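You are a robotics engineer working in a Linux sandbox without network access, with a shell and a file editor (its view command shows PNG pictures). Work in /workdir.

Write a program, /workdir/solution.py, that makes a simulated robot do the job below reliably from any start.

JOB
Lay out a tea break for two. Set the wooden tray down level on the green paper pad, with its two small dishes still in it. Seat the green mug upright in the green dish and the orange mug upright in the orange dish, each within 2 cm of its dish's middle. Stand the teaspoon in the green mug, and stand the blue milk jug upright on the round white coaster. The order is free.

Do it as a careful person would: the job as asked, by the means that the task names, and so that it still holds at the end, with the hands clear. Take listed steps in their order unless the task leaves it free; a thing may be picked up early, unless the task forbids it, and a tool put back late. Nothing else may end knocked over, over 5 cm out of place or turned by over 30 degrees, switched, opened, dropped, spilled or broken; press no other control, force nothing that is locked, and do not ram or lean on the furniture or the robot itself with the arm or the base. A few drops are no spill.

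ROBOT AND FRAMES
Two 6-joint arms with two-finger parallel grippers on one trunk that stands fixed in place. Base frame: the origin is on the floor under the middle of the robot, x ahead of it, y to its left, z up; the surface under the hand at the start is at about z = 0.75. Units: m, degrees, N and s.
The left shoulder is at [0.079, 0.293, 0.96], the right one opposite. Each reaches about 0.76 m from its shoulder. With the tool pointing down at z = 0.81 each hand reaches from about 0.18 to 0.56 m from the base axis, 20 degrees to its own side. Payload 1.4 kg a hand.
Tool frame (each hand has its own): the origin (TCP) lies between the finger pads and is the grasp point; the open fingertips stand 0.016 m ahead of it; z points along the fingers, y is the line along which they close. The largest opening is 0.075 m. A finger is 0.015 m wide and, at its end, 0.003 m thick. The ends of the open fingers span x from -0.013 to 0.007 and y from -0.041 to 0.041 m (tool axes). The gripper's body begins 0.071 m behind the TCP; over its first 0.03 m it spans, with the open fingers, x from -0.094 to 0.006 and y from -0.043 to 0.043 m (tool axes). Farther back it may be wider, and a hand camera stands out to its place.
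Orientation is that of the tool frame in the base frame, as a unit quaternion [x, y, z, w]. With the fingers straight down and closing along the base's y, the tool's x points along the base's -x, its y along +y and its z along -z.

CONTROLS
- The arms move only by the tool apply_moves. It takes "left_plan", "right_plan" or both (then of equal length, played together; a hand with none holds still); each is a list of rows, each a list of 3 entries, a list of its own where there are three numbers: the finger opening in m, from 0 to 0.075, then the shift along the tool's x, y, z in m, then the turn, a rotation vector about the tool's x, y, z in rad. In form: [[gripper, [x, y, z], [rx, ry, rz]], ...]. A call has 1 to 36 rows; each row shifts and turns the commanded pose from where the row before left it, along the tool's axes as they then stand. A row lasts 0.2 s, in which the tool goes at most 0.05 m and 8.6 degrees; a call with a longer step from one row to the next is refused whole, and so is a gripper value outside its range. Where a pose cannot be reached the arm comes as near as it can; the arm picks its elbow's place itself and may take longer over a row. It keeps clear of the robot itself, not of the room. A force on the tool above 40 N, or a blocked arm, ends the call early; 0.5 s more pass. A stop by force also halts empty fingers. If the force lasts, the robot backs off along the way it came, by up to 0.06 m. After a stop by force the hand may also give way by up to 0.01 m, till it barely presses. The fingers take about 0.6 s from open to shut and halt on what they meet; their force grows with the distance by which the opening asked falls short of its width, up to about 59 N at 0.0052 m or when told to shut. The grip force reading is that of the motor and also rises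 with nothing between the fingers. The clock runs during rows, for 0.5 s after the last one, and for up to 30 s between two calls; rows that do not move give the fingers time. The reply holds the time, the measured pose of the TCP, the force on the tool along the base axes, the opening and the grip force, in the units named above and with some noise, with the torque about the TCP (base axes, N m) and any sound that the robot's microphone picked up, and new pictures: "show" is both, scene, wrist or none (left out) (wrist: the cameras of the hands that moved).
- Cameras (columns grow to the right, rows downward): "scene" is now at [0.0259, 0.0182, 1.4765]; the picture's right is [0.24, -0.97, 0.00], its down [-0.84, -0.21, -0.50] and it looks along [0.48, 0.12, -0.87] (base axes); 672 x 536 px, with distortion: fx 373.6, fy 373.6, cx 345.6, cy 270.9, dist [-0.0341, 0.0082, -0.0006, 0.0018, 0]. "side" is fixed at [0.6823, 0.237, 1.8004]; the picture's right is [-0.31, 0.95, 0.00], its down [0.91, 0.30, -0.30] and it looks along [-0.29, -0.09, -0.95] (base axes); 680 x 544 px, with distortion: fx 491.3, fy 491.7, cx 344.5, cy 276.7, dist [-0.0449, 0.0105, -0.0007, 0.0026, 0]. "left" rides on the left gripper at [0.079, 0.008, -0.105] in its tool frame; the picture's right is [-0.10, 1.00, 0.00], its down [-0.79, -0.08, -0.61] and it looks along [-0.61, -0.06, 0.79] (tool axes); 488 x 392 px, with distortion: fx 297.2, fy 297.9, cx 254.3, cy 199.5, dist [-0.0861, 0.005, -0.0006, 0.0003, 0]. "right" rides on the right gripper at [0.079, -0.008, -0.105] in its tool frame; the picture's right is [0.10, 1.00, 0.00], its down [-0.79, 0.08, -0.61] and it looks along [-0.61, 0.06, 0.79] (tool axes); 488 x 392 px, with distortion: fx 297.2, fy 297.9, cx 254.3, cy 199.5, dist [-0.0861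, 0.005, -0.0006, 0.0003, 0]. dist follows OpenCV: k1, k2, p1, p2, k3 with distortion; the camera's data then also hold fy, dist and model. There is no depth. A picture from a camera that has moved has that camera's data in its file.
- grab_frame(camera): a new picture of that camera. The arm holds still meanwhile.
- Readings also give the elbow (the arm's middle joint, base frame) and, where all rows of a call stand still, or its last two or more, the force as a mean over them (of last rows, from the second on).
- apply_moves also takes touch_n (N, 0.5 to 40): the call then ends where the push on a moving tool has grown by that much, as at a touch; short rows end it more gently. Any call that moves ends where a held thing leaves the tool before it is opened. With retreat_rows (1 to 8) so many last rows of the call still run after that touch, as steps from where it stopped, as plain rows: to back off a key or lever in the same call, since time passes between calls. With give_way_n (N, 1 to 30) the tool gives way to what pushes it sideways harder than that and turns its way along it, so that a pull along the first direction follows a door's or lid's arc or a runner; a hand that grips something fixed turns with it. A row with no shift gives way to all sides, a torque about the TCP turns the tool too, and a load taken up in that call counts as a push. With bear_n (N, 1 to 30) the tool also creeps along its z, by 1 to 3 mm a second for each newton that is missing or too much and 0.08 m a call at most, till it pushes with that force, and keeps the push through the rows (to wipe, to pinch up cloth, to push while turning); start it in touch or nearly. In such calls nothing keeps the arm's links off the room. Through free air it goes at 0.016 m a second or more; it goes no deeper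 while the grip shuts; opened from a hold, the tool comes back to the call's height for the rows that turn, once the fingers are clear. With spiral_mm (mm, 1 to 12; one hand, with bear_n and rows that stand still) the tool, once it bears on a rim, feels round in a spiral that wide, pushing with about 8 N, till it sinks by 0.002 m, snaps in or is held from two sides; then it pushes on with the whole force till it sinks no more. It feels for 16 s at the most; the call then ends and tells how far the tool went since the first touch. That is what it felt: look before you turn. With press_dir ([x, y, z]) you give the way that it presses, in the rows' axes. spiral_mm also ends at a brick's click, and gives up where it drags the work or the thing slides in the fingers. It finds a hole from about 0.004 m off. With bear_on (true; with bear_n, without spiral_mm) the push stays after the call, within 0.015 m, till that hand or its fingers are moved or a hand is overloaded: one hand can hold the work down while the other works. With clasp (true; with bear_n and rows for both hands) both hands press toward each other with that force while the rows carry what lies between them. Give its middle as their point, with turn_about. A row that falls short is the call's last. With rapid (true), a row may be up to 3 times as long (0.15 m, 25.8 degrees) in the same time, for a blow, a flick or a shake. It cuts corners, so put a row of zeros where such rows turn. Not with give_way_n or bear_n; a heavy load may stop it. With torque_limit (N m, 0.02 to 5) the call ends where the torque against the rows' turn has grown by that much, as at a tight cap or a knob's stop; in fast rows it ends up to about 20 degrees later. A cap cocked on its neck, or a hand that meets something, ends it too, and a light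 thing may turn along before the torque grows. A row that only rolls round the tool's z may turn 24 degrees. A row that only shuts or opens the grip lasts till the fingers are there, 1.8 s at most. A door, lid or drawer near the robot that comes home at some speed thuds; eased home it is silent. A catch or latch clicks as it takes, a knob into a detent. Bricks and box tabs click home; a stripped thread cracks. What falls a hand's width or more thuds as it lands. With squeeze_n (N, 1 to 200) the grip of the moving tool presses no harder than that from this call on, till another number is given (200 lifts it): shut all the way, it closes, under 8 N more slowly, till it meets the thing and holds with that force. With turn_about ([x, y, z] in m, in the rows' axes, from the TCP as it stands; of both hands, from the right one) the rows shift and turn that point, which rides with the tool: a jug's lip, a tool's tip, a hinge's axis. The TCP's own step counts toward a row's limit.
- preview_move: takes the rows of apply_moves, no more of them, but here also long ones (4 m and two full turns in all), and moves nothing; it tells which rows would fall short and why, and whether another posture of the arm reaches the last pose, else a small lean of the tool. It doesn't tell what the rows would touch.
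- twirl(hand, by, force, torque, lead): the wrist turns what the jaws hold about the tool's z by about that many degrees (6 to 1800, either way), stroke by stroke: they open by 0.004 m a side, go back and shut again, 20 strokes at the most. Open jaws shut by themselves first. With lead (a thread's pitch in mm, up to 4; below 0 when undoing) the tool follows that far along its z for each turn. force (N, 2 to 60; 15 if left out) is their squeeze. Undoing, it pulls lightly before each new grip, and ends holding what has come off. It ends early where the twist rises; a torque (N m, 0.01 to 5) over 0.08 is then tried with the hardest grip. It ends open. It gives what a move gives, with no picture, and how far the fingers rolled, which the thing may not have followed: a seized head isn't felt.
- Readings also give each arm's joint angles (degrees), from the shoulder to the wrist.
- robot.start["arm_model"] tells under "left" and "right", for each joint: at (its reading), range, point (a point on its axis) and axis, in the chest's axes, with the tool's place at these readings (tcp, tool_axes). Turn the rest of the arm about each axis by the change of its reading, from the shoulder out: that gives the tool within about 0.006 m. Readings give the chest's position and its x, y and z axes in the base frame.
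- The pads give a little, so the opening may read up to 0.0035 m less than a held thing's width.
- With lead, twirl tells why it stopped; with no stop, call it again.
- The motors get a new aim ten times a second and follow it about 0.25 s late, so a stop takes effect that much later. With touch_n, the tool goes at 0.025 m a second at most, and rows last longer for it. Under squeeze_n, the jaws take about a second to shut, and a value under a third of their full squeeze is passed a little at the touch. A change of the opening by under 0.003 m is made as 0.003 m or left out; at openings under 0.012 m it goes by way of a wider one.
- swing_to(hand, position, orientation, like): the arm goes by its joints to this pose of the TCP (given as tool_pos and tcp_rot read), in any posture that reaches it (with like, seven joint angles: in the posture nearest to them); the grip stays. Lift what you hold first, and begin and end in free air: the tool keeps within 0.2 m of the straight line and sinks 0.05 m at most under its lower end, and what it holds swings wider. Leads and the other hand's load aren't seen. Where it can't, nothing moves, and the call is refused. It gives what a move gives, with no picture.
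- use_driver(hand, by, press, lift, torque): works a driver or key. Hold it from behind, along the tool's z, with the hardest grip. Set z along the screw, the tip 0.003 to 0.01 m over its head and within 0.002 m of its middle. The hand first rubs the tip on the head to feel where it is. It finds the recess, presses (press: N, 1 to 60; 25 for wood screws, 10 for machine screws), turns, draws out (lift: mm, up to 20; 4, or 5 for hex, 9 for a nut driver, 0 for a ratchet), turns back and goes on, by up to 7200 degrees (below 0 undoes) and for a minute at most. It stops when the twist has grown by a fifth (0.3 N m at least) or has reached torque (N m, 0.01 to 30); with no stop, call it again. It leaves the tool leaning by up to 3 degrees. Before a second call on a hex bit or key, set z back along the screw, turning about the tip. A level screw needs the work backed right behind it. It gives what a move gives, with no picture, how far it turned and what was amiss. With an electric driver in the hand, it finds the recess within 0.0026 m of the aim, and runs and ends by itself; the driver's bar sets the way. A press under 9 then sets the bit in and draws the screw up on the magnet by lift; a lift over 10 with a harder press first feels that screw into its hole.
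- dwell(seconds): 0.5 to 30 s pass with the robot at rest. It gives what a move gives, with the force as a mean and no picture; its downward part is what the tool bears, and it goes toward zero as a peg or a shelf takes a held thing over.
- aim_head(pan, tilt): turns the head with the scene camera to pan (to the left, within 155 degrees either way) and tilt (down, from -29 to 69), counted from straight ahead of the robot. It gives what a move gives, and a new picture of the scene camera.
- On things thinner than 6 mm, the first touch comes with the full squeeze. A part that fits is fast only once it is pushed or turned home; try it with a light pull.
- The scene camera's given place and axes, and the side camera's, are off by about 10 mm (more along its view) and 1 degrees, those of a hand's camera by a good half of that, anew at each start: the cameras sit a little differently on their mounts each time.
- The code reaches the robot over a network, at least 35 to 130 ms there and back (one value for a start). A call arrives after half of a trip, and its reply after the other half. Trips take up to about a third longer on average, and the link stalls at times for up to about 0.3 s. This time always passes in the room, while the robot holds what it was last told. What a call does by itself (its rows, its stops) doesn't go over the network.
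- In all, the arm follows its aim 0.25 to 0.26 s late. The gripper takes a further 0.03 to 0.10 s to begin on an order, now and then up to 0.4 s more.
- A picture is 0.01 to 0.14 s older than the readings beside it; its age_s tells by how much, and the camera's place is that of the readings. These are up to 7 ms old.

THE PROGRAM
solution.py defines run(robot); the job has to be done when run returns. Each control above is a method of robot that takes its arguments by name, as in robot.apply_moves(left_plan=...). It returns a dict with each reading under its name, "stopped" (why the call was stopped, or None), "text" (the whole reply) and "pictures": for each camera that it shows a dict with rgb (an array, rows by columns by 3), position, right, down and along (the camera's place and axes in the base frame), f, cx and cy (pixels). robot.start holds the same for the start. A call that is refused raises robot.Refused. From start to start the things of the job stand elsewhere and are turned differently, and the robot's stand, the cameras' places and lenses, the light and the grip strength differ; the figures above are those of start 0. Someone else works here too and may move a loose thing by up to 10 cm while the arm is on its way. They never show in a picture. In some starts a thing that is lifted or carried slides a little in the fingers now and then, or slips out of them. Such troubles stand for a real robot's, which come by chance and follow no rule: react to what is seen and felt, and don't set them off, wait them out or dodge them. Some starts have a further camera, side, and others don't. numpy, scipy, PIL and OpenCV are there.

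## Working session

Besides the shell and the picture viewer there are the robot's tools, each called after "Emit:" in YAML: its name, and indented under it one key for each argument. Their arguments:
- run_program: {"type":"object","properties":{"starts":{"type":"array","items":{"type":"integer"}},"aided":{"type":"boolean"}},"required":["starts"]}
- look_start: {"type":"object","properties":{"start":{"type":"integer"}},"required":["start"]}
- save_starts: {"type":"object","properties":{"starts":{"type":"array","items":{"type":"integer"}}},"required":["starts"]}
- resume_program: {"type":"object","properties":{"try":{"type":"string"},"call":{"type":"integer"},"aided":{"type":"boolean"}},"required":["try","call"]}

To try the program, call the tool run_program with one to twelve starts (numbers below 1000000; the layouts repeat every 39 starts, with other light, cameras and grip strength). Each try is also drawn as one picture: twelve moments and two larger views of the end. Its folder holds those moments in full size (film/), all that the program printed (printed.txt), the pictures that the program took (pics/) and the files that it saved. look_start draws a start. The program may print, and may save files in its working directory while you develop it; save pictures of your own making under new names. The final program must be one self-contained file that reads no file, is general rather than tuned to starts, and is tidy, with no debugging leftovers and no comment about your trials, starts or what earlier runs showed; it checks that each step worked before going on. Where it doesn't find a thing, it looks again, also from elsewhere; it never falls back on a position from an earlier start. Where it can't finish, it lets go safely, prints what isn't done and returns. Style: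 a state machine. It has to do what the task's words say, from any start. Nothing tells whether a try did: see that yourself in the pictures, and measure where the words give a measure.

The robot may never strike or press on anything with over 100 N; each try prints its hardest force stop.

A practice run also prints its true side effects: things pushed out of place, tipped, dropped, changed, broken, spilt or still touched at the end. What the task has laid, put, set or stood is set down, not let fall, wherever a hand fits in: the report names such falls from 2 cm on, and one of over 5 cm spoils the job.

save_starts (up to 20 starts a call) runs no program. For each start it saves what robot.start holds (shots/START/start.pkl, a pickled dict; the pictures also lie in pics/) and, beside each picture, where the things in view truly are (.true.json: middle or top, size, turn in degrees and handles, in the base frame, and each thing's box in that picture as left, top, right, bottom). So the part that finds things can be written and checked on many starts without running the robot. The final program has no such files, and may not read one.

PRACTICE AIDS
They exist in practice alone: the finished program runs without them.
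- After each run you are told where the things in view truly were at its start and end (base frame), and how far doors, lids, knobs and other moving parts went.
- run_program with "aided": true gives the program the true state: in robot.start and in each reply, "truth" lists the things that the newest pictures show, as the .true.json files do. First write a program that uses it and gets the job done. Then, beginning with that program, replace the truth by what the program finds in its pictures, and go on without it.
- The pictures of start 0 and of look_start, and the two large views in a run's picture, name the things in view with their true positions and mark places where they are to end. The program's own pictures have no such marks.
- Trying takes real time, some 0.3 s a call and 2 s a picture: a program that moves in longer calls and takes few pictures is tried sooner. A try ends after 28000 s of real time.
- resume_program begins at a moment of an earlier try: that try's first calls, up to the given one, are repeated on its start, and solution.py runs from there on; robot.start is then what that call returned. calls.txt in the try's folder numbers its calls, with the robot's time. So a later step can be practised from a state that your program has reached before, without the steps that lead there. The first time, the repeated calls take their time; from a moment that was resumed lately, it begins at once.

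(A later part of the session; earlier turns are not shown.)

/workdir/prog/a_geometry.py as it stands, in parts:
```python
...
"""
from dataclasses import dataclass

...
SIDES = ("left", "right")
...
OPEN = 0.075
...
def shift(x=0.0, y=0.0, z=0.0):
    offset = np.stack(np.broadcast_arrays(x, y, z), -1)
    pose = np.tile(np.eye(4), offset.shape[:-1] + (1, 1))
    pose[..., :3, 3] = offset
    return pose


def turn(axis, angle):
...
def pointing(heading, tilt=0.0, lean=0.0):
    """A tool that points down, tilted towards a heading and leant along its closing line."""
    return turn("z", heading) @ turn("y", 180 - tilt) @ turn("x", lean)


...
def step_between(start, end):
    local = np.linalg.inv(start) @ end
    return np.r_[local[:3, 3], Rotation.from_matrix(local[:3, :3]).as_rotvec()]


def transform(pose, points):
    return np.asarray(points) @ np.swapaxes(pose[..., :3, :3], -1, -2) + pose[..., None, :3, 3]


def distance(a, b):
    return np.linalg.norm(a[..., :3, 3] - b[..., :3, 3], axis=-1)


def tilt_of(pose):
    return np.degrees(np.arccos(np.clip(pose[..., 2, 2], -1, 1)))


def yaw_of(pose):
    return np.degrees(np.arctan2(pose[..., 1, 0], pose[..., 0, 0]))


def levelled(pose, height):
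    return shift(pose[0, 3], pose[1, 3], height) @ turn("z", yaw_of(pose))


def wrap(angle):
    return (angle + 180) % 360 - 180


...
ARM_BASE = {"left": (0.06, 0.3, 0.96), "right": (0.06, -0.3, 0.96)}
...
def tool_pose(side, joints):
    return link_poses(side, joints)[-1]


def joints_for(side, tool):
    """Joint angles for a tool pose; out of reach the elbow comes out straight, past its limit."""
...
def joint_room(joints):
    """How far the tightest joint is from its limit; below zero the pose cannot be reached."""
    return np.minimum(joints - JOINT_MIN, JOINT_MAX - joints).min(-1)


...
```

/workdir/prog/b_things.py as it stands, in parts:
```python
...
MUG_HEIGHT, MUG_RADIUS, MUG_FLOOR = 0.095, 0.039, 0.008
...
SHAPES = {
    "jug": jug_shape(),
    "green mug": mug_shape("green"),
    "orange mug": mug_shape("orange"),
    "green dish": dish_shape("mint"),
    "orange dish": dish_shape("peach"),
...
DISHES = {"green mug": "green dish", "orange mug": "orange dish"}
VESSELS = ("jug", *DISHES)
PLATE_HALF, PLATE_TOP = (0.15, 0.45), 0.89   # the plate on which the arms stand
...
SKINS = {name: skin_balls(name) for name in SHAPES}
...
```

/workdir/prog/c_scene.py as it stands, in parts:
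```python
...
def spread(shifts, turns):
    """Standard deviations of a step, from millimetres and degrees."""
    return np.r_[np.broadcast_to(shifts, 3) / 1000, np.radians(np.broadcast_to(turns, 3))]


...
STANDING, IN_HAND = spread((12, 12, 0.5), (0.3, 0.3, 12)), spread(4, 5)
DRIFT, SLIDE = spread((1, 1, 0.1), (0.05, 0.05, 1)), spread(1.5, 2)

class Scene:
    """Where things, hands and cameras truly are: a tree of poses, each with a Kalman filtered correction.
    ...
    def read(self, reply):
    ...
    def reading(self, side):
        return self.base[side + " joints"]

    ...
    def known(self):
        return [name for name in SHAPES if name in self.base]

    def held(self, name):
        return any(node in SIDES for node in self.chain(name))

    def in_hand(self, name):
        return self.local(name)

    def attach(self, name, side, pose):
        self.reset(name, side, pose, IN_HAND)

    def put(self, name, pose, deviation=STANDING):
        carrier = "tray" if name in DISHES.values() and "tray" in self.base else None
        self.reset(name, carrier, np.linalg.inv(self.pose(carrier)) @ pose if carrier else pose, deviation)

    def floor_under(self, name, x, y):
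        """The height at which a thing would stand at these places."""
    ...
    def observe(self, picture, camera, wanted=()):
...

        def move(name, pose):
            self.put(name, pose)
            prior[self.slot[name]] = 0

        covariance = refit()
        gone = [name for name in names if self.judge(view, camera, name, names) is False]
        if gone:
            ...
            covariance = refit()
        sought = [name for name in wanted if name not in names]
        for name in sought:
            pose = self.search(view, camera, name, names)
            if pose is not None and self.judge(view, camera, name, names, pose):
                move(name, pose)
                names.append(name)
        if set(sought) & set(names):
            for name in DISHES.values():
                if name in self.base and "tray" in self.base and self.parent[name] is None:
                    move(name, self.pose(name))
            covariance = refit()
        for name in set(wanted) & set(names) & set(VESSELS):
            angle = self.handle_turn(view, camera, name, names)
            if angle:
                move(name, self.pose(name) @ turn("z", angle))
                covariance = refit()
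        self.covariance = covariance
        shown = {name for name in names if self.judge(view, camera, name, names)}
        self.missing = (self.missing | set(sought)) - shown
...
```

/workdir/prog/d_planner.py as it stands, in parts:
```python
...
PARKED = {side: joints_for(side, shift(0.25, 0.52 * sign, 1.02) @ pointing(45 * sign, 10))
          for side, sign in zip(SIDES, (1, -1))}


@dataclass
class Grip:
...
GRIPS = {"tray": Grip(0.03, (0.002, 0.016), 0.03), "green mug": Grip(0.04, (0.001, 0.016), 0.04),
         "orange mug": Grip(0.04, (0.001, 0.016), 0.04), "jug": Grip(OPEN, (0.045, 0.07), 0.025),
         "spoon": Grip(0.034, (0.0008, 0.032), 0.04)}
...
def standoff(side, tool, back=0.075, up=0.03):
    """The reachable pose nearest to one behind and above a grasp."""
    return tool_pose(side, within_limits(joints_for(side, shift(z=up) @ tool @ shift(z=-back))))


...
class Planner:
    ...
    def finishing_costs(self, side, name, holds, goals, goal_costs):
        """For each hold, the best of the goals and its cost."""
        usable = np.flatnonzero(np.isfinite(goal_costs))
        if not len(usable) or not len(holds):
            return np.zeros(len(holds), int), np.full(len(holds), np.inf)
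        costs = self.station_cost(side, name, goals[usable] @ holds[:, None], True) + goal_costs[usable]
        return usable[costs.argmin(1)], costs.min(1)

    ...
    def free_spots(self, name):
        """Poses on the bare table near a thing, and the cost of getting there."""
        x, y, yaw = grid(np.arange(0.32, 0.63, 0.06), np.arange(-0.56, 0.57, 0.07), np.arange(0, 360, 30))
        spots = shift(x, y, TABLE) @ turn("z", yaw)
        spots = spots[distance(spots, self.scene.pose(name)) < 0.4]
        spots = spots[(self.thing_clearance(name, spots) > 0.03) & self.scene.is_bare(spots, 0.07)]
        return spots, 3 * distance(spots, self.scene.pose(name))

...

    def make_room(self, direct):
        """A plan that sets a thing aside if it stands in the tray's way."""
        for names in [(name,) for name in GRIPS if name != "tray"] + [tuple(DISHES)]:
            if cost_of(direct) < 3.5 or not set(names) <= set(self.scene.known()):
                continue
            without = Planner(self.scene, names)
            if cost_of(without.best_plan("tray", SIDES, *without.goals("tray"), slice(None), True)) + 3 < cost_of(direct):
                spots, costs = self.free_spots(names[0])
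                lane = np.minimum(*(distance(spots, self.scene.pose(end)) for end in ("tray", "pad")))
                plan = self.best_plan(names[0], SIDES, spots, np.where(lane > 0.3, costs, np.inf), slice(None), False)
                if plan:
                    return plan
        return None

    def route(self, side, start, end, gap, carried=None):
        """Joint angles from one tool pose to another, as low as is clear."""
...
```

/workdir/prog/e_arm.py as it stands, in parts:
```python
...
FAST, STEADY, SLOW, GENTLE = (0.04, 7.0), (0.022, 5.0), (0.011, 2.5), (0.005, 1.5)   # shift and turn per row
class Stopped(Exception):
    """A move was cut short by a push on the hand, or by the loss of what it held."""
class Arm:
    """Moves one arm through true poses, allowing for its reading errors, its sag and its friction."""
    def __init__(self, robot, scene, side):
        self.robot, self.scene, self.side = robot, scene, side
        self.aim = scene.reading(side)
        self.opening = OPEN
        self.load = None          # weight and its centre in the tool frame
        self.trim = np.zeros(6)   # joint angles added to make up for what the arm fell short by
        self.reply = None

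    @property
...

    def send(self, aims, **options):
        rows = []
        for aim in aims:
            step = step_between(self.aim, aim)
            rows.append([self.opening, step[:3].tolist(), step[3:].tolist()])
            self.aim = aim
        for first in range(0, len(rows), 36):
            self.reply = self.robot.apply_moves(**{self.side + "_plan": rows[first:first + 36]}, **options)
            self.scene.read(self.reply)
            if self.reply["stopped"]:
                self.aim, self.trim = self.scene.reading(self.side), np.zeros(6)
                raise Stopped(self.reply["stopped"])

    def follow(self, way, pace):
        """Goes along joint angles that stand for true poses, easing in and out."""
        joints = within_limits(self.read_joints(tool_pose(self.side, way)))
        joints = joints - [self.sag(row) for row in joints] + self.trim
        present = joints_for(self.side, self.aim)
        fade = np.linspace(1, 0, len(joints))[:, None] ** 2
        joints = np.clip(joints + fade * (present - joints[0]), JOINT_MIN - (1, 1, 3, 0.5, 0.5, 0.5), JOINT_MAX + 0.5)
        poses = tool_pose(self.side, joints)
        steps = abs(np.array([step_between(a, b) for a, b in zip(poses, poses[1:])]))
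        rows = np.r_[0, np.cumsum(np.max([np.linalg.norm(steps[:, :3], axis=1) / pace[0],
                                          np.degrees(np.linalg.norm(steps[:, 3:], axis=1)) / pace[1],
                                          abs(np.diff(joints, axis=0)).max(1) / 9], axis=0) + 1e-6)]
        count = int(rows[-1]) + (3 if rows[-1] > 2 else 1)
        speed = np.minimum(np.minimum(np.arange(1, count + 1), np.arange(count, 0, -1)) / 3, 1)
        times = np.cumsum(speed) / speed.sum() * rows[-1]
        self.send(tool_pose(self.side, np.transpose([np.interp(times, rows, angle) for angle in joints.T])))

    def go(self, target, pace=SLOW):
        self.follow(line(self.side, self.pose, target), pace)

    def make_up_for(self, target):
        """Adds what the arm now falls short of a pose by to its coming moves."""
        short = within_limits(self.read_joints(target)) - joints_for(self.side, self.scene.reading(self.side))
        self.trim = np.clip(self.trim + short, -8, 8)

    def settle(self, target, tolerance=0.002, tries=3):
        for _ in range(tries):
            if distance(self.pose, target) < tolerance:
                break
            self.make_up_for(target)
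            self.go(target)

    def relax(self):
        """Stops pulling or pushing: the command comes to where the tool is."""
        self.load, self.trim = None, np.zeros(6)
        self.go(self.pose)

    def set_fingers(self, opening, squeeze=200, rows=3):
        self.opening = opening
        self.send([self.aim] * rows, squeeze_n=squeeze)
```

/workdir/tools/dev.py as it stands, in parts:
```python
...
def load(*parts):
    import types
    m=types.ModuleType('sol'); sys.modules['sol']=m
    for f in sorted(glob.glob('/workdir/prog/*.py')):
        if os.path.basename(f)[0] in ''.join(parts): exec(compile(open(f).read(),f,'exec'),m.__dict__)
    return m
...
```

```bash
cd /workdir && python3 - <<'E'
p='prog/c_scene.py'; s=open(p).read()
s=s.replace('''        def move(name, pose):
            self.put(name, pose)
            prior[self.slot[name]] = 0
''','''        def move(name, pose):
            contents = {dish: self.pose(dish) for dish in DISHES.values() if name == "tray" and dish in self.base}
            for thing, place in {name: pose, **contents}.items():
                self.put(thing, place)
                prior[self.slot[thing]] = 0
''')
s=s.replace('''            for name in DISHES.values():
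                if name in self.base and "tray" in self.base and self.parent[name] is None:
                    move(name, self.pose(name))
''','')
s=s.replace('''DRIFT, SLIDE =''','''SET_DOWN = spread((4, 4, 2), (3, 3, 6))
DRIFT, SLIDE =''')
open(p,'w').write(s)

p='prog/b_things.py'; s=open(p).read()
s=s.replace('''VESSELS = ''','''SUPPORTS = {"tray": "pad", **DISHES, "jug": "coaster", "spoon": "green mug"}   # in the order of the work
VESSELS = ''')
open(p,'w').write(s)

p='prog/d_planner.py'; s=open(p).read()
s=s.replace('''    def make_room(self, direct):''','''    def new_goal(self, plan):
        """The plan for a thing that is in the hand already: to its goal if that can be reached, else to a free spot."""
        hold = np.linalg.inv(self.scene.in_hand(plan.name))
        for final, (goals, costs) in ((True, self.goals(plan.name)), (False, self.free_spots(plan.name))):
            (best,), (cost,) = self.finishing_costs(plan.side, plan.name, hold[None], goals, costs)
            if np.isfinite(cost):
                return replace(plan, goal=goals[best], final=final)
        return plan

    def make_room(self, direct):''')
s=s.replace('''          for side, sign in zip(SIDES, (1, -1))}
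''','''          for side, sign in zip(SIDES, (1, -1))}
LOOKOUTS = [(side, shift(*ARM_BASE[side]) @ turn("z", swing * sign) @ shift(0.24, 0, 0.05) @ pointing(0))
            for swing in (0, 95, -40, 45) for side, sign in zip(SIDES, (1, -1))]
''')
open(p,'w').write(s)
p='prog/a_geometry.py'; s=open(p).read()
s=s.replace("import dataclass","import dataclass, replace").replace("from dataclasses","from collections import Counter\nfrom dataclasses")
open(p,'w').write(s)

p='prog/e_arm.py'; s=open(p).read()
a=s.index('    def send('); b=s.index('    def follow(')
s=s[:a]+'''    def send(self, aims, **options):
        for first in range(0, len(aims), 36):
            poses = [self.aim, *aims[first:first + 36]]
            rows = [[self.opening, step[:3].tolist(), step[3:].tolist()] for step in map(step_between, poses, poses[1:])]
            reply = self.robot.apply_moves(**{self.side + "_plan": rows}, **options)
            self.scene.read(reply)
            self.aim = poses[-1]
            if reply["stopped"]:
                self.aim, self.trim = self.scene.reading(self.side), np.zeros(6)
                raise Stopped(reply["stopped"])

'''+s[b:]
s=s.replace("        self.reply = None\n","")
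open(p,'w').write(s)
E
cat > prog/f_job.py <<'E'
# ---------------------------------------------------------------- the job

TRIES_PER_THING, MOST_STOPS, HEAD_TILT = 9, 20, 55


class TeaBreak:
    """The state machine. Each state is a method that returns the next one, or None at the end.

    begin -> survey -> choose -> approach -> grasp -> lift -> carry -> set_down -> let_go -> survey ... -> finish
    A thing that is not seen leads to search, a failed check to back_off, and a stopped move to recover.
    """

    def __init__(self, robot):
        self.robot = robot
        self.scene = Scene(robot.start)
        self.planner = Planner(self.scene)
        self.arms = {side: Arm(robot, self.scene, side) for side in SIDES}
        self.pan = robot.start["head pan, tilt"][0]
        self.plan = None
        self.tries, self.stops = Counter(), 0
        self.given_up = {}   # thing: why

    # ---- helpers

    @property
    def arm(self):
        return self.arms[self.plan.side]

    def look(self, camera, wanted=()):
        return self.scene.observe(self.robot.grab_frame(camera=camera)["pictures"][camera], camera, wanted)

    def look_ahead(self, pan):
        reply = self.robot.aim_head(pan=pan, tilt=HEAD_TILT)
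        self.scene.read(reply)
        return self.scene.observe(reply["pictures"]["scene"], "scene", SHAPES)

    def travel(self, arm, target, pace=FAST, carried=None):
        arm.trim = np.zeros(6)
        arm.follow(self.planner.route(arm.side, arm.pose, target, arm.gap if carried else arm.opening, carried), pace)

    def park(self):
        for arm in self.arms.values():
            parked = tool_pose(arm.side, PARKED[arm.side])
            if distance(arm.pose, parked) > 0.04:
                self.travel(arm, parked)

    def in_place(self, name):
        if {name, SUPPORTS[name]} & self.scene.missing:
            return False
        pose = self.scene.pose(name)
        x, y, z = (np.linalg.inv(self.scene.pose(SUPPORTS[name])) @ pose)[:3, 3]
        if name == "spoon":
            return np.hypot(x, y) < MUG_RADIUS and z < MUG_HEIGHT / 2 and pose[2, 0] < -0.6
        if name == "tray":
            return abs(x) < 0.025 and abs(y) < 0.045 and tilt_of(pose) < 4
        return np.hypot(x, y) < (0.013 if name in DISHES else 0.024) and tilt_of(pose) < 7

    def is_held(self):
        least, most = GRIPS[self.plan.name].holding
        return least < self.arm.gap < most

    def grasp_pose(self):
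        return self.scene.pose(self.plan.name) @ self.plan.grasp

    def still_fits(self, planned):
        """Looks from the hand, and tells whether the thing stands as the plan assumed."""
        name, side = self.plan.name, self.plan.side
        self.look(side, [name])
        step = step_between(planned, self.scene.pose(name))
        return (name not in self.scene.missing and np.linalg.norm(step[:3]) < 0.04 and np.degrees(abs(step[3:])).max() < 15
                and joint_room(joints_for(side, self.grasp_pose())) > -2)

    def follow_support(self, camera):
        """Looks, and keeps the goal with what the thing is to stand on. Tells whether that was still in its place."""
        support = SUPPORTS[self.plan.name]
        before = self.scene.pose(support)
        self.look(camera, [support] if self.plan.final else [])
        moved = (self.scene.pose(support) - before)[:2, 3] * self.plan.final
        self.plan.goal = shift(*moved) @ self.plan.goal
        return np.hypot(*moved) < 0.03

    def release_pose(self, height=0.0):
        return shift(z=height) @ self.plan.goal @ np.linalg.inv(self.scene.in_hand(self.plan.name))

    # ---- states

    def begin(self):
        self.look("scene", SHAPES)
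        return self.survey

    def survey(self):
        """Looks the table over with the arms out of the way."""
        self.park()
        self.look_ahead(self.pan)
        return self.choose

    def choose(self):
        """Plans the move of the first thing that is not in its place."""
        for name in SUPPORTS:
            if name in self.given_up or self.in_place(name):
                continue
            self.tries[name] += 1
            if self.tries[name] > TRIES_PER_THING:
                self.given_up[name] = "it did not come to rest there"
            elif self.scene.missing & {name, SUPPORTS[name]} or set(SHAPES) - set(self.scene.known()) and self.tries[name] == 1:
                return self.search
            else:
                self.plan = self.planner.plan(name)
                if self.plan:
                    return self.approach
                self.given_up[name] = "no hand can take it there"
        return self.finish

    def search(self):
        """Looks for missing things with the other cameras and from other places."""
        if "side" in self.robot.start["pictures"]:
            self.look("side", self.scene.missing)
        for side, lookout in LOOKOUTS:
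            if self.scene.missing:
                self.travel(self.arms[side], lookout)
                self.look(side, self.scene.missing)
            if self.scene.missing:
                self.look_ahead(self.pan + (25 if side == "left" else -25))
        self.park()
        return self.choose

    def approach(self):
        """Brings the hand near in two stages and looks after each, since the thing may have been moved."""
        arm, planned = self.arm, self.scene.pose(self.plan.name)
        arm.opening = GRIPS[self.plan.name].opening
        self.travel(arm, standoff(arm.side, self.grasp_pose()))
        if not self.still_fits(planned):
            return self.back_off
        for _ in range(3):
            near = standoff(arm.side, self.grasp_pose(), 0.035, 0.005)
            arm.go(near)
            arm.make_up_for(near)
            if not self.still_fits(planned):
                return self.back_off
            if distance(arm.pose, standoff(arm.side, self.grasp_pose(), 0.035, 0.005)) < 0.004:
                break
        return self.grasp

    def grasp(self):
        """Slides the fingers over the thing, and shuts them once they are seen to be in place."""
        plan, arm, planned = self.plan, self.arm, self.scene.pose(self.plan.name)
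        for _ in range(3):
            target = self.grasp_pose()
            arm.go(target)
            if not self.still_fits(planned) or distance(arm.pose, target) > 0.015:
                return self.back_off
            if distance(arm.pose, self.grasp_pose()) < 0.003:
                break
            arm.make_up_for(target)
        if plan.name == "spoon":
            arm.go(shift(z=-0.012) @ arm.pose, GENTLE)
        arm.set_fingers(0, squeeze=20, rows=6)
        arm.set_fingers(0, rows=2)
        if not self.is_held():
            return self.back_off
        self.scene.attach(plan.name, arm.side, np.linalg.inv(plan.hold))
        return self.lift

    def lift(self):
        plan, arm = self.plan, self.arm
        arm.load, arm.trim = (SHAPES[plan.name].weight, self.scene.centre_in_hand(plan.name)), np.zeros(6)
        raised = shift(z=GRIPS[plan.name].lift) @ arm.pose
        arm.go(raised)
        arm.settle(raised, 0.006)
        self.look(arm.side)
        return self.carry if self.is_held() else self.recover

    def carry(self):
        """Takes the thing to just above its goal, and checks the grip and the goal there."""
        plan, arm = self.plan, self.arm
        height = MUG_HEIGHT + 0.015 if plan.name == "spoon" and plan.final else GRIPS[plan.name].lift
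        above = self.release_pose(height)
        self.travel(arm, above, SLOW if plan.name == "tray" else STEADY, plan.name)
        arm.make_up_for(above)
        unmoved = all([self.follow_support(camera) for camera in ("scene", arm.side)])
        if not self.is_held():
            return self.recover
        if not unmoved or joint_room(joints_for(arm.side, self.release_pose())) < -4:
            self.plan = self.planner.new_goal(plan)
            self.travel(arm, self.release_pose(height), SLOW, plan.name)
        else:
            arm.go(self.release_pose(height))
        return self.set_down

    def set_down(self):
        """Lines the thing up just above its goal, then lowers it until it stands."""
        arm = self.arm
        for _ in range(3):
            near = self.release_pose(0.012)
            arm.go(near)
            if not self.follow_support(arm.side):
                return self.carry
            arm.make_up_for(near)
            if distance(arm.pose, self.release_pose(0.012)) < 0.004:
                break
        for depth in (0.008, 0.016, 0.024):
            arm.go(self.release_pose(-depth), GENTLE)
            if (arm.pose - self.release_pose())[2, 3] < 0.003:
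                break
        return self.let_go

    def let_go(self):
        plan, arm = self.plan, self.arm
        arm.relax()
        pose = self.scene.pose(plan.name)
        self.scene.put(plan.name, pose if plan.name == "spoon" and plan.final else levelled(pose, plan.goal[2, 3]), SET_DOWN)
        arm.set_fingers(min(arm.gap + 0.02, OPEN))
        arm.go(standoff(arm.side, arm.pose, 0.07, 0.02))
        self.look(arm.side)
        return self.survey

    def back_off(self):
        """Draws the empty hand clear, to start again from a new look."""
        arm = self.arm
        arm.relax()
        arm.set_fingers(GRIPS[self.plan.name].opening)
        arm.go(standoff(arm.side, arm.pose, 0.04, 0.04))
        return self.survey

    def recover(self):
        """After a stop: carries on with what is still held, or looks for what has slipped out."""
        self.stops += 1
        if self.plan is None or self.stops > MOST_STOPS + 2:
            return self.survey if self.stops <= MOST_STOPS else self.finish
        if self.scene.held(self.plan.name):
            if self.is_held():
                return self.lift if self.stops <= MOST_STOPS else self.let_go
            self.scene.lose(self.plan.name)
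        return self.back_off

    def finish(self):
        for name, support in SUPPORTS.items():
            if not self.in_place(name):
                lost = self.scene.missing & {name, support}
                why = "not found: " + ", ".join(sorted(lost)) if lost else self.given_up.get(name, "the arms were stopped too often")
                print(f"Not done: the {name} is not in its place at the {support} ({why}).")


def run(robot):
    job = TeaBreak(robot)
    state = job.begin
    while state:
        try:
            state = state()
        except (Stopped, robot.Refused):
            state = job.recover
E
python3 - <<'E'
p='/workdir/prog/c_scene.py'; s=open(p).read()
s=s.replace('''    def put(self''','''    def centre_in_hand(self, name):
        return transform(self.in_hand(name), SKINS[name][:, :3]).mean(0)

    def lose(self, name):
        """Notes that a thing has dropped from the hand, to somewhere below."""
        pose = self.pose(name)
        self.put(name, levelled(pose, self.floor_under(name, *pose[:2, 3])))
        self.missing |= {name, *DISHES.values()} if name == "tray" else {name}

    def put(self''')
open(p,'w').write(s)
E
cat > src/devlog.py <<'E'


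# ---- development harness
import pickle,traceback,copy,time,sys
LOG=[]; JOB=[]; NOTES=open('notes.txt','w'); TRUTH=[[]]; NOW=[0]; PREV={}
def say(*a): print(*a,file=NOTES,flush=True)
def true_poses(T,prev):
    out={}
    for keys,nm,off,dy in ((('green mug','orange mug'),'mug',.0187,0),(('green dish','orange dish'),'dish',0,90),(('jug',),'jug',.0185,0),(('pad',),'pad',0,0),(('tray',),'tray',0,90),(('coaster',),'coaster',0,0),(('spoon',),'teaspoon',-.048,0)):
        for t in T:
            if nm in t['name']:
                P=shift(*t['centre'][:2],t['foot_top_z'][0])@turn('z',t['yaw']+dy)@shift(-off)
                ks=[k for k in keys if k in prev]
                if ks: out[min(ks,key=lambda k:distance(prev[k],P))]=(P,t.get('tilt',0))
    return out
class Spy:
    def __init__(s,r): s._r=r; s.start=r.start; s.Refused=r.Refused; LOG.append(dict(call='start',reply=r.start))
    def __getattr__(s,name):
        def f(**k):
            try: r=getattr(s._r,name)(**k)
            except s.Refused as e: say('   REFUSED',e); raise
            LOG.append(dict(call=name,args=k,reply={a:b for a,b in r.items() if a!='pictures'}))
            NOW[0]=r.get('t',NOW[0])
            if r.get('truth'): TRUTH[0]=r['truth']
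            if r.get('stopped'): say('   STOPPED',len(LOG)-1,r['stopped'][:70])
            for key in r:
                if 'out of reach' in key: say('   ',len(LOG)-1,key,str(r[key])[:80])
            return r
        return f
LOOKS=[]
_obs=Scene.observe
def observe(s,picture,camera,wanted=()):
    before=copy.deepcopy(s.__dict__); wanted=list(wanted); t0=time.time(); shown=_obs(s,picture,camera,wanted)
    pic=dict(picture); pic['rgb']=cv2.imencode('.png',picture['rgb'])[1]
    LOOKS.append(dict(call=len(LOG)-1,before=before,after=copy.deepcopy(s.__dict__),picture=pic,camera=camera,wanted=wanted,truth=TRUTH[0]))
    W=true_poses(TRUTH[0],{k:s.pose(k) for k in s.known()}); job=JOB[0]; out=[]
    focus=[job.plan.name,SUPPORTS[job.plan.name]] if job.plan else []
    for k,(P,tilt) in W.items():
        T=s.pose(k); e=(T-P)[:3,3]*1000; dy=wrap(yaw_of(T)-yaw_of(P))
        if k in('tray','pad'): dy=(dy+90)%180-90
        if 'dish' in k or k=='coaster': dy=0
        if k in focus or np.abs(e).max()>15 or abs(dy)>15: out.append('%s%s(%d %d %d y%d t%d/%d)'%(k[:1]+k.split()[-1][:3],'' if k in shown else '?',*np.round(e),round(dy),round(tilt_of(T)),round(tilt)))
    say('  L%d c%d %s'%(len(LOOKS)-1,len(LOG)-1,camera[:2]),*out,'MISSING %s'%sorted(s.missing) if s.missing else '')
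    return shown
Scene.observe=observe
def wrapstate(n):
    f=getattr(TeaBreak,n)
    def g(s):
        x=''
        if s.plan and n not in('survey','choose','search','finish'):
            a=s.arm; x='%s%s %s %s gap%.1f'%(s.plan.name,'' if s.plan.final else '*',a.side[0],np.round(a.pose[:3,3]*1000).astype(int),a.gap*1000)
            if n=='approach': x+=' cost%.1f tilt%d'%(s.plan.cost,180-tilt_of(s.grasp_pose()))
            if n in('grasp','lift','back_off'): x+=' off%s'%np.round(step_between(s.grasp_pose(),a.pose)*[1e3,1e3,1e3,57,57,57]).astype(int)
            if n=='let_go': x+=' off%s'%np.round((s.scene.pose(s.plan.name)-s.plan.goal)[:3,3]*1000).astype(int)
        if n!='choose': say('%s c%d t%d'%(n,len(LOG)-1,NOW[0]),x)
        return f(s)
    setattr(TeaBreak,n,g)
for n in 'begin survey choose search approach grasp lift carry set_down let_go back_off recover finish'.split(): wrapstate(n)
_init=TeaBreak.__init__
def init(s,r): _init(s,r); JOB.append(s)
TeaBreak.__init__=init
_run=run
def run(robot):
    try: _run(Spy(robot))
    except Exception: traceback.print_exc(file=sys.stdout)
    finally:
        pickle.dump(LOG,open('log.pkl','wb')); pickle.dump(LOOKS,open('looks.pkl','wb'))
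        if JOB: print('tries',dict(JOB[0].tries),'stops',JOB[0].stops,'t',NOW[0])
E
cat > tools/build.sh <<'E'
#!/bin/bash
cd /workdir; python3 - "$1" <<'P'
import sys,glob
s='\n\n'.join(open(f).read().strip('\n')+'\n' for f in sorted(glob.glob('prog/*.py')))
if sys.argv[1]=='dev': s+=open('src/devlog.py').read()
open('solution.py','w').write(s); compile(s,'s','exec'); print(len(s.splitlines()),'lines')
P
E
chmod +x tools/build.sh; tools/build.sh dev; python3 - <<'E'
import pickle
L=pickle.load(open('/workdir/runs/007_start10/log.pkl','rb'))
for e in L:
    if e['call']=='grab_frame': print(e['reply'].keys()); break
E
df -h /workdir | tail -1
```

```text
1475 lines
dict_keys(['stopped', 'text', 'taken', 'truth', 'pictures'])
/dev/vda        252G  2.0G   80G   3% /
```

Emit:
run_program:
  starts: [0,10,21]
  aided: true

```text
start 0: the program ran to its end; ended at 226 s after 151 calls; force stops 0; side effects: none; picture: runs/008_start0/film.png
truly, at the start (base frame, m): finished work tray middle [0.65, 0.05, 0.765], turned -90.0 degrees; paper pad middle [0.423, 0.06, 0.753], turned -90.0 degrees; mug middle [0.429, 0.388, 0.797], turned -90.0 degrees; clay trinket dish middle [0.635, 0.094, 0.764], turned -90.0 degrees; mug middle [0.356, -0.135, 0.797], turned -90.0 degrees; clay trinket dish middle [0.665, 0.006, 0.764], turned -90.0 degrees; teaspoon middle [0.53, -0.13, 0.757], turned -45.0 degrees; milk jug middle [0.587, 0.527, 0.8], turned 33.0 degrees; coaster blank middle [0.725, 0.304, 0.752], turned 23.0 degrees
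truly, at the end (base frame, m): finished work tray middle [0.42, 0.053, 0.772], turned -89.0 degrees; paper pad middle [0.42, 0.06, 0.753], turned -90.0 degrees; mug middle [0.385, 0.101, 0.827], turned 167.0 degrees; clay trinket dish middle [0.404, 0.096, 0.771], turned -89.0 degrees; mug middle [0.426, 0.002, 0.827], turned -143.0 degrees; clay trinket dish middle [0.436, 0.009, 0.771], turned -88.0 degrees; teaspoon middle [0.425, 0.097, 0.851], turned 170.0 degrees; milk jug middle [0.747, 0.308, 0.805], turned 18.0 degrees; coaster blank middle [0.725, 0.304, 0.752], turned 23.0 degrees
tries {'tray': 1, 'green mug': 1, 'orange mug': 1, 'jug': 1, 'spoon': 1} stops 0 t 225.7

start 10: the program ran to its end; ended at 655 s after 392 calls; force stops 0; side effects: clay dish was pushed out of place; picture: runs/008_start10/film.png
truly, at the start (base frame, m): finished work tray middle [0.72, -0.05, 0.765], turned -90.0 degrees; paper pad middle [0.399, -0.057, 0.753], turned 22.0 degrees; mug middle [0.495, 0.339, 0.797], turned -90.0 degrees; clay trinket dish middle [0.705, -0.006, 0.764], turned -90.0 degrees; mug middle [0.438, -0.331, 0.797], turned -90.0 degrees; clay trinket dish middle [0.735, -0.094, 0.764], turned -90.0 degrees; teaspoon middle [0.642, -0.398, 0.757], turned -48.0 degrees; milk jug middle [0.668, 0.386, 0.8], turned 57.0 degrees; coaster blank middle [0.626, 0.201, 0.752], turned 70.0 degrees
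truly, at the end (base frame, m): finished work tray middle [0.404, -0.056, 0.772], turned -67.0 degrees; paper pad middle [0.399, -0.057, 0.753], turned 22.0 degrees; mug middle [0.409, 0.005, 0.818], turned 129.0 degrees; clay trinket dish middle [0.359, -0.023, 0.779], turned -80.0 degrees; mug middle [0.462, -0.097, 0.827], turned -9.0 degrees; clay trinket dish middle [0.438, -0.094, 0.771], turned -51.0 degrees; teaspoon middle [0.439, 0.013, 0.832], turned -93.0 degrees; milk jug middle [0.65, 0.205, 0.805], turned 14.0 degrees; coaster blank middle [0.626, 0.201, 0.752], turned 70.0 degrees
Not done: the green mug is not in its place at the green dish (it did not come to rest there).
Not done: the spoon is not in its place at the green mug (it did not come to rest there).
tries {'tray': 3, 'green mug': 10, 'orange mug': 2, 'jug': 1, 'spoon': 10} stops 0 t 654.7

start 21: the program ran to its end; ended at 792 s after 505 calls; force stops 0; side effects: clay dish was pushed out of place; picture: runs/008_start21/film.png
truly, at the start (base frame, m): finished work tray middle [0.65, -0.041, 0.765], turned -90.0 degrees; paper pad middle [0.423, -0.031, 0.753], turned -90.0 degrees; mug middle [0.333, 0.164, 0.797], turned -90.0 degrees; clay trinket dish middle [0.635, 0.003, 0.764], turned -90.0 degrees; mug middle [0.366, -0.26, 0.797], turned -90.0 degrees; clay trinket dish middle [0.665, -0.085, 0.764], turned -90.0 degrees; teaspoon middle [0.654, -0.342, 0.757], turned -89.0 degrees; milk jug middle [0.611, 0.373, 0.8], turned 87.0 degrees; coaster blank middle [0.727, 0.24, 0.752], turned -119.0 degrees
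truly, at the end (base frame, m): finished work tray middle [0.65, -0.041, 0.765], turned -90.0 degrees; paper pad middle [0.423, -0.031, 0.753], turned -90.0 degrees; mug middle [0.619, 0.017, 0.82], turned 166.0 degrees; clay trinket dish middle [0.632, 0.008, 0.764], turned -92.0 degrees; mug middle [0.432, -0.299, 0.797], turned -92.0 degrees; clay trinket dish middle [0.669, -0.074, 0.764], turned -57.0 degrees; teaspoon middle [0.718, -0.346, 0.757], turned -110.0 degrees; milk jug middle [0.749, 0.245, 0.805], turned 17.0 degrees; coaster blank middle [0.727, 0.24, 0.752], turned -119.0 degrees
Not done: the tray is not in its place at the pad (it did not come to rest there).
Not done: the orange mug is not in its place at the orange dish (it did not come to rest there).
Not done: the spoon is not in its place at the green mug (it did not come to rest there).
tries {'tray': 10, 'green mug': 1, 'orange mug': 10, 'jug': 2, 'spoon': 10} stops 0 t 791.8
```

```bash
cd /workdir && ls runs/008_start0; cut -c1-150 runs/008_start0/notes.txt
```

```text
calls.txt
film
film.png
log.pkl
looks.pkl
notes.txt
pics
printed.txt
solution.py
begin c0 t0 
  L0 c1 sc omug(-20 -8 0 y2 t0/0) gdis(-20 -4 0 y0 t0/0) odis(-19 -5 0 y0 t0/0) ppad(-19 -6 0 y0 t0/0) ttra(-19 -1 0 y1 t0/0) ccoa?(-23 -4 0 y0 t0/0) 
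survey c1 t0 
  L1 c4 sc gmug(-20 -6 0 y0 t0/0) omug(-19 -7 0 y2 t0/0) gdis(-18 -4 0 y0 t0/0) odis(-17 -5 0 y0 t0/0) jjug(-20 -4 0 y0 t0/0) ppad(-17 -5 0 y0 t0/0) t
approach c4 t9 tray l [ 248  519 1020] gap75.0 cost0.9 tilt30
  L2 c6 le ppad(-12 -5 0 y0 t0/0) ttra(-11 -2 0 y0 t0/0) 
  L3 c8 le ppad(-11 -5 0 y0 t0/0) ttra(-10 -3 0 y0 t0/0) 
  L4 c10 le ppad(-11 -5 0 y0 t0/0) ttra(-10 -3 0 y0 t0/0) 
  L5 c12 le ppad(-11 -5 0 y0 t0/0) ttra(-10 -3 0 y0 t0/0) 
grasp c12 t22 tray l [561  72 813] gap30.0 off[ -5   3 -40  -1   0   0]
  L6 c14 le ppad(-10 -4 0 y0 t0/0) ttra?(-9 -3 0 y0 t0/0) 
lift c16 t29 tray l [559  54 775] gap5.6 off[0 0 0 0 0 0]
  L7 c18 le ppad(-7 -5 0 y0 t0/0) ttra?(-8 -1 3 y0 t0/0) 
carry c18 t31 tray l [560  55 804] gap5.6
  L8 c20 sc ppad(-10 -5 0 y0 t0/0) ttra(-9 -1 -1 y-1 t1/0) 
  L9 c21 le ppad?(-8 -5 0 y0 t0/0) ttra?(-10 -1 0 y-1 t1/0) 
set_down c22 t38 tray l [324  57 813] gap5.6
  L10 c24 le ppad?(-7 -5 0 y-1 t0/0) ttra?(-9 -1 4 y0 t1/2) 
  L11 c26 le ppad?(-6 -5 0 y0 t0/0) ttra?(-9 1 2 y-1 t0/1) 
  L12 c28 le ppad?(-6 -5 0 y0 t0/0) ttra?(-8 1 2 y0 t0/1) 
let_go c29 t44 tray l [331  58 782] gap5.6 off[ 4 -1  1]
  L13 c33 le ppad?(-5 -5 0 y-1 t0/0) ttra(-9 0 1 y0 t1/0) 
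survey c33 t49 
  L14 c35 sc ppad(-6 -5 -1 y0 t0/0) ttra(-9 0 1 y0 t1/0) 
approach c35 t55 green mug l [ 245  518 1019] gap25.6 cost0.2 tilt9
  L15 c37 le gmug(-6 -5 0 y-1 t0/0) gdis?(-6 -4 0 y0 t1/0) 
  L16 c39 le gmug(-5 -5 0 y-1 t0/0) gdis?(-6 -4 0 y0 t1/0) 
grasp c39 t61 green mug l [384 403 880] gap39.6 off[ -2   1 -43   0   0  -1]
  L17 c41 le gmug(-6 -5 0 y-1 t0/0) gdis?(-6 -4 0 y0 t1/0) 
  L18 c43 le gmug(-6 -4 0 y-1 t0/0) gdis?(-6 -4 0 y0 t1/0) 
lift c45 t69 green mug l [387 407 836] gap7.0 off[0 0 0 0 0 0]
  L19 c48 le gmug(-5 -5 1 y-1 t0/1) gdis?(-6 -4 0 y0 t1/0) 
carry c48 t72 green mug l [386 407 876] gap7.0
  L20 c50 sc gmug(-7 -1 3 y-1 t2/2) gdis(-6 -5 0 y0 t1/0) 
  L21 c51 le gmug(-5 -2 3 y-1 t1/2) gdis(-5 -3 0 y0 t0/0) 
set_down c52 t79 green mug l [409 128 905] gap7.0
  L22 c54 le gmug(-5 -1 3 y-1 t1/1) gdis(-5 -2 0 y0 t0/0) 
  L23 c56 le gmug(-6 -1 2 y0 t0/1) gdis(-5 -2 0 y0 t0/0) 
let_go c57 t84 green mug l [411 129 866] gap7.0 off[0 1 2]
  L24 c61 le gmug(-4 3 -1 y3 t3/0) gdis?(-4 -4 1 y0 t0/0) 
survey c61 t89 
  L25 c63 sc gmug(-4 2 -1 y3 t3/0) gdis(-4 -5 1 y0 t0/0) 
approach c63 t94 orange mug r [ 250 -521 1021] gap75.0 cost0.4 tilt9
  L26 c65 ri omug(-2 -4 0 y0 t0/0) odis(-4 -3 1 y0 t0/0) 
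  L27 c67 ri omug(-2 -4 0 y0 t0/0) odis(-4 -4 1 y0 t0/0) 
  L28 c69 ri omug(-2 -3 0 y1 t0/0) odis(-4 -4 1 y0 t0/0) 
grasp c69 t103 orange mug r [ 382 -147  876] gap40.0 off[  0   0 -39   0   0   0]
  L29 c71 ri omug(-2 -3 0 y1 t0/0) odis(-4 -4 1 y0 t0/0) 
lift c73 t110 orange mug r [ 385 -140  837] gap5.8 off[0 0 0 0 0 0]
  L30 c76 ri omug(-2 -4 1 y0 t1/0) odis?(-4 -4 1 y0 t0/0) 
carry c76 t113 orange mug r [ 385 -140  879] gap5.8
  L31 c78 sc omug(-3 -3 5 y1 t1/2) odis(-3 -4 1 y0 t0/0) 
  L32 c79 ri omug(-2 -2 5 y1 t2/2) odis?(-1 -3 1 y0 t0/0) 
set_down c80 t118 orange mug r [435 -31 908] gap5.8
  L33 c82 ri omug(-3 -4 2 y1 t1/1) odis?(-2 -2 1 y0 t0/0) 
  L34 c84 ri omug(-4 -5 2 y1 t2/1) odis?(-1 -2 1 y0 t0/0) 
  L35 c86 ri omug(-3 -5 2 y0 t1/0) odis?(-1 -2 1 y0 t0/0) 
let_go c87 t124 orange mug r [439 -28 868] gap5.8 off[3 3 2]
  L36 c91 ri omug(-3 -4 2 y1 t1/0) odis?(0 -2 1 y0 t0/0) 
survey c91 t129 
  L37 c93 sc omug(-3 -4 2 y1 t1/0) odis(-1 -2 1 y0 t1/0) 
approach c93 t135 jug l [ 248  523 1020] gap27.0 cost0.2 tilt54
  L38 c95 le jjug(-4 -2 0 y0 t0/0) ccoa(-3 -1 0 y0 t0/0) 
  L39 c97 le jjug(-3 -1 0 y0 t0/0) ccoa(-3 0 0 y0 t0/0) 
  L40 c99 le jjug(-3 -2 0 y0 t0/0) ccoa(-3 0 0 y0 t0/0) 
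grasp c99 t142 jug l [541 510 858] gap75.0 off[ -6   1 -38   0   0   0]
  L41 c101 le jjug(-3 -1 0 y0 t0/0) ccoa(-3 0 -1 y0 t0/0) 
lift c103 t149 jug l [569 516 831] gap60.7 off[0 0 0 0 0 0]
  L42 c106 le jjug(-3 -1 2 y1 t2/1) ccoa(-2 0 -1 y0 t0/0) 
carry c106 t152 jug l [568 515 855] gap60.7
  L43 c108 sc jjug?(0 -1 2 y1 t1/2) ccoa(-2 0 -1 y0 t0/0) 
  L44 c109 le jjug(0 0 2 y1 t1/2) ccoa?(-2 0 -1 y0 t0/0) 
set_down c110 t158 jug l [722 304 868] gap60.7
  L45 c112 le jjug(-1 -1 1 y1 t1/1) ccoa?(-1 -1 0 y0 t0/0) 
let_go c113 t161 jug l [724 303 836] gap60.7 off[5 0 0]
  L46 c117 le jjug(-2 1 -1 y-1 t1/0) ccoa?(-1 0 0 y0 t0/0) 
survey c117 t166 
  L47 c119 sc jjug(-2 0 -1 y0 t0/0) ccoa(-2 0 0 y0 t0/0) 
approach c119 t171 spoon r [ 251 -521 1020] gap25.8 cost4.2 tilt9
  L48 c121 ri gmug?(-1 2 0 y1 t2/0) sspo(1 1 0 y1 t0/0) 
  L49 c123 ri gmug?(-1 2 0 y1 t2/0) sspo(1 1 0 y1 t0/0) 
  L50 c125 ri gmug?(-1 2 0 y1 t2/0) sspo(1 1 0 y1 t0/0) 
grasp c125 t182 spoon r [ 507 -109  805] gap33.8 off[ -1   2 -38   0   0   0]
  L51 c127 ri gmug?(-1 2 0 y1 t2/0) sspo(1 2 0 y1 t0/0) 
  L52 c129 ri gmug?(-1 2 0 y1 t2/0) sspo(1 2 0 y1 t0/0) 
lift c132 t191 spoon r [ 506 -106  769] gap7.3 off[0 0 0 0 0 0]
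  L53 c135 ri gmug?(-2 2 0 y1 t2/0) sspo(2 1 3 y1 t1/5) 
carry c135 t194 spoon r [ 507 -105  810] gap7.3
  L54 c138 sc gmug?(-2 2 0 y1 t2/0) sspo?(55 -7 23 y6 t82/83) 
  L55 c139 ri gmug?(-2 2 0 y1 t2/0) sspo?(55 -7 23 y6 t82/83) 
set_down c140 t206 spoon r [400  94 995] gap7.3
  L56 c142 ri gmug?(1 2 0 y0 t1/0) sspo?(49 -3 23 y3 t78/80) 
  L57 c144 ri gmug?(2 2 0 y1 t2/0) sspo?(51 -5 23 y5 t80/82) 
let_go c145 t213 spoon r [408  99 892] gap7.3 off[1 2 0]
  L58 c149 ri gmug?(3 3 0 y1 t1/0) sspo?(35 -5 30 y1 t84/68) 
survey c149 t218 
  L59 c151 sc gmug(1 2 0 y1 t1/0) sspo?(35 -6 30 y-26 t84/68) 
finish c151 t225 
```

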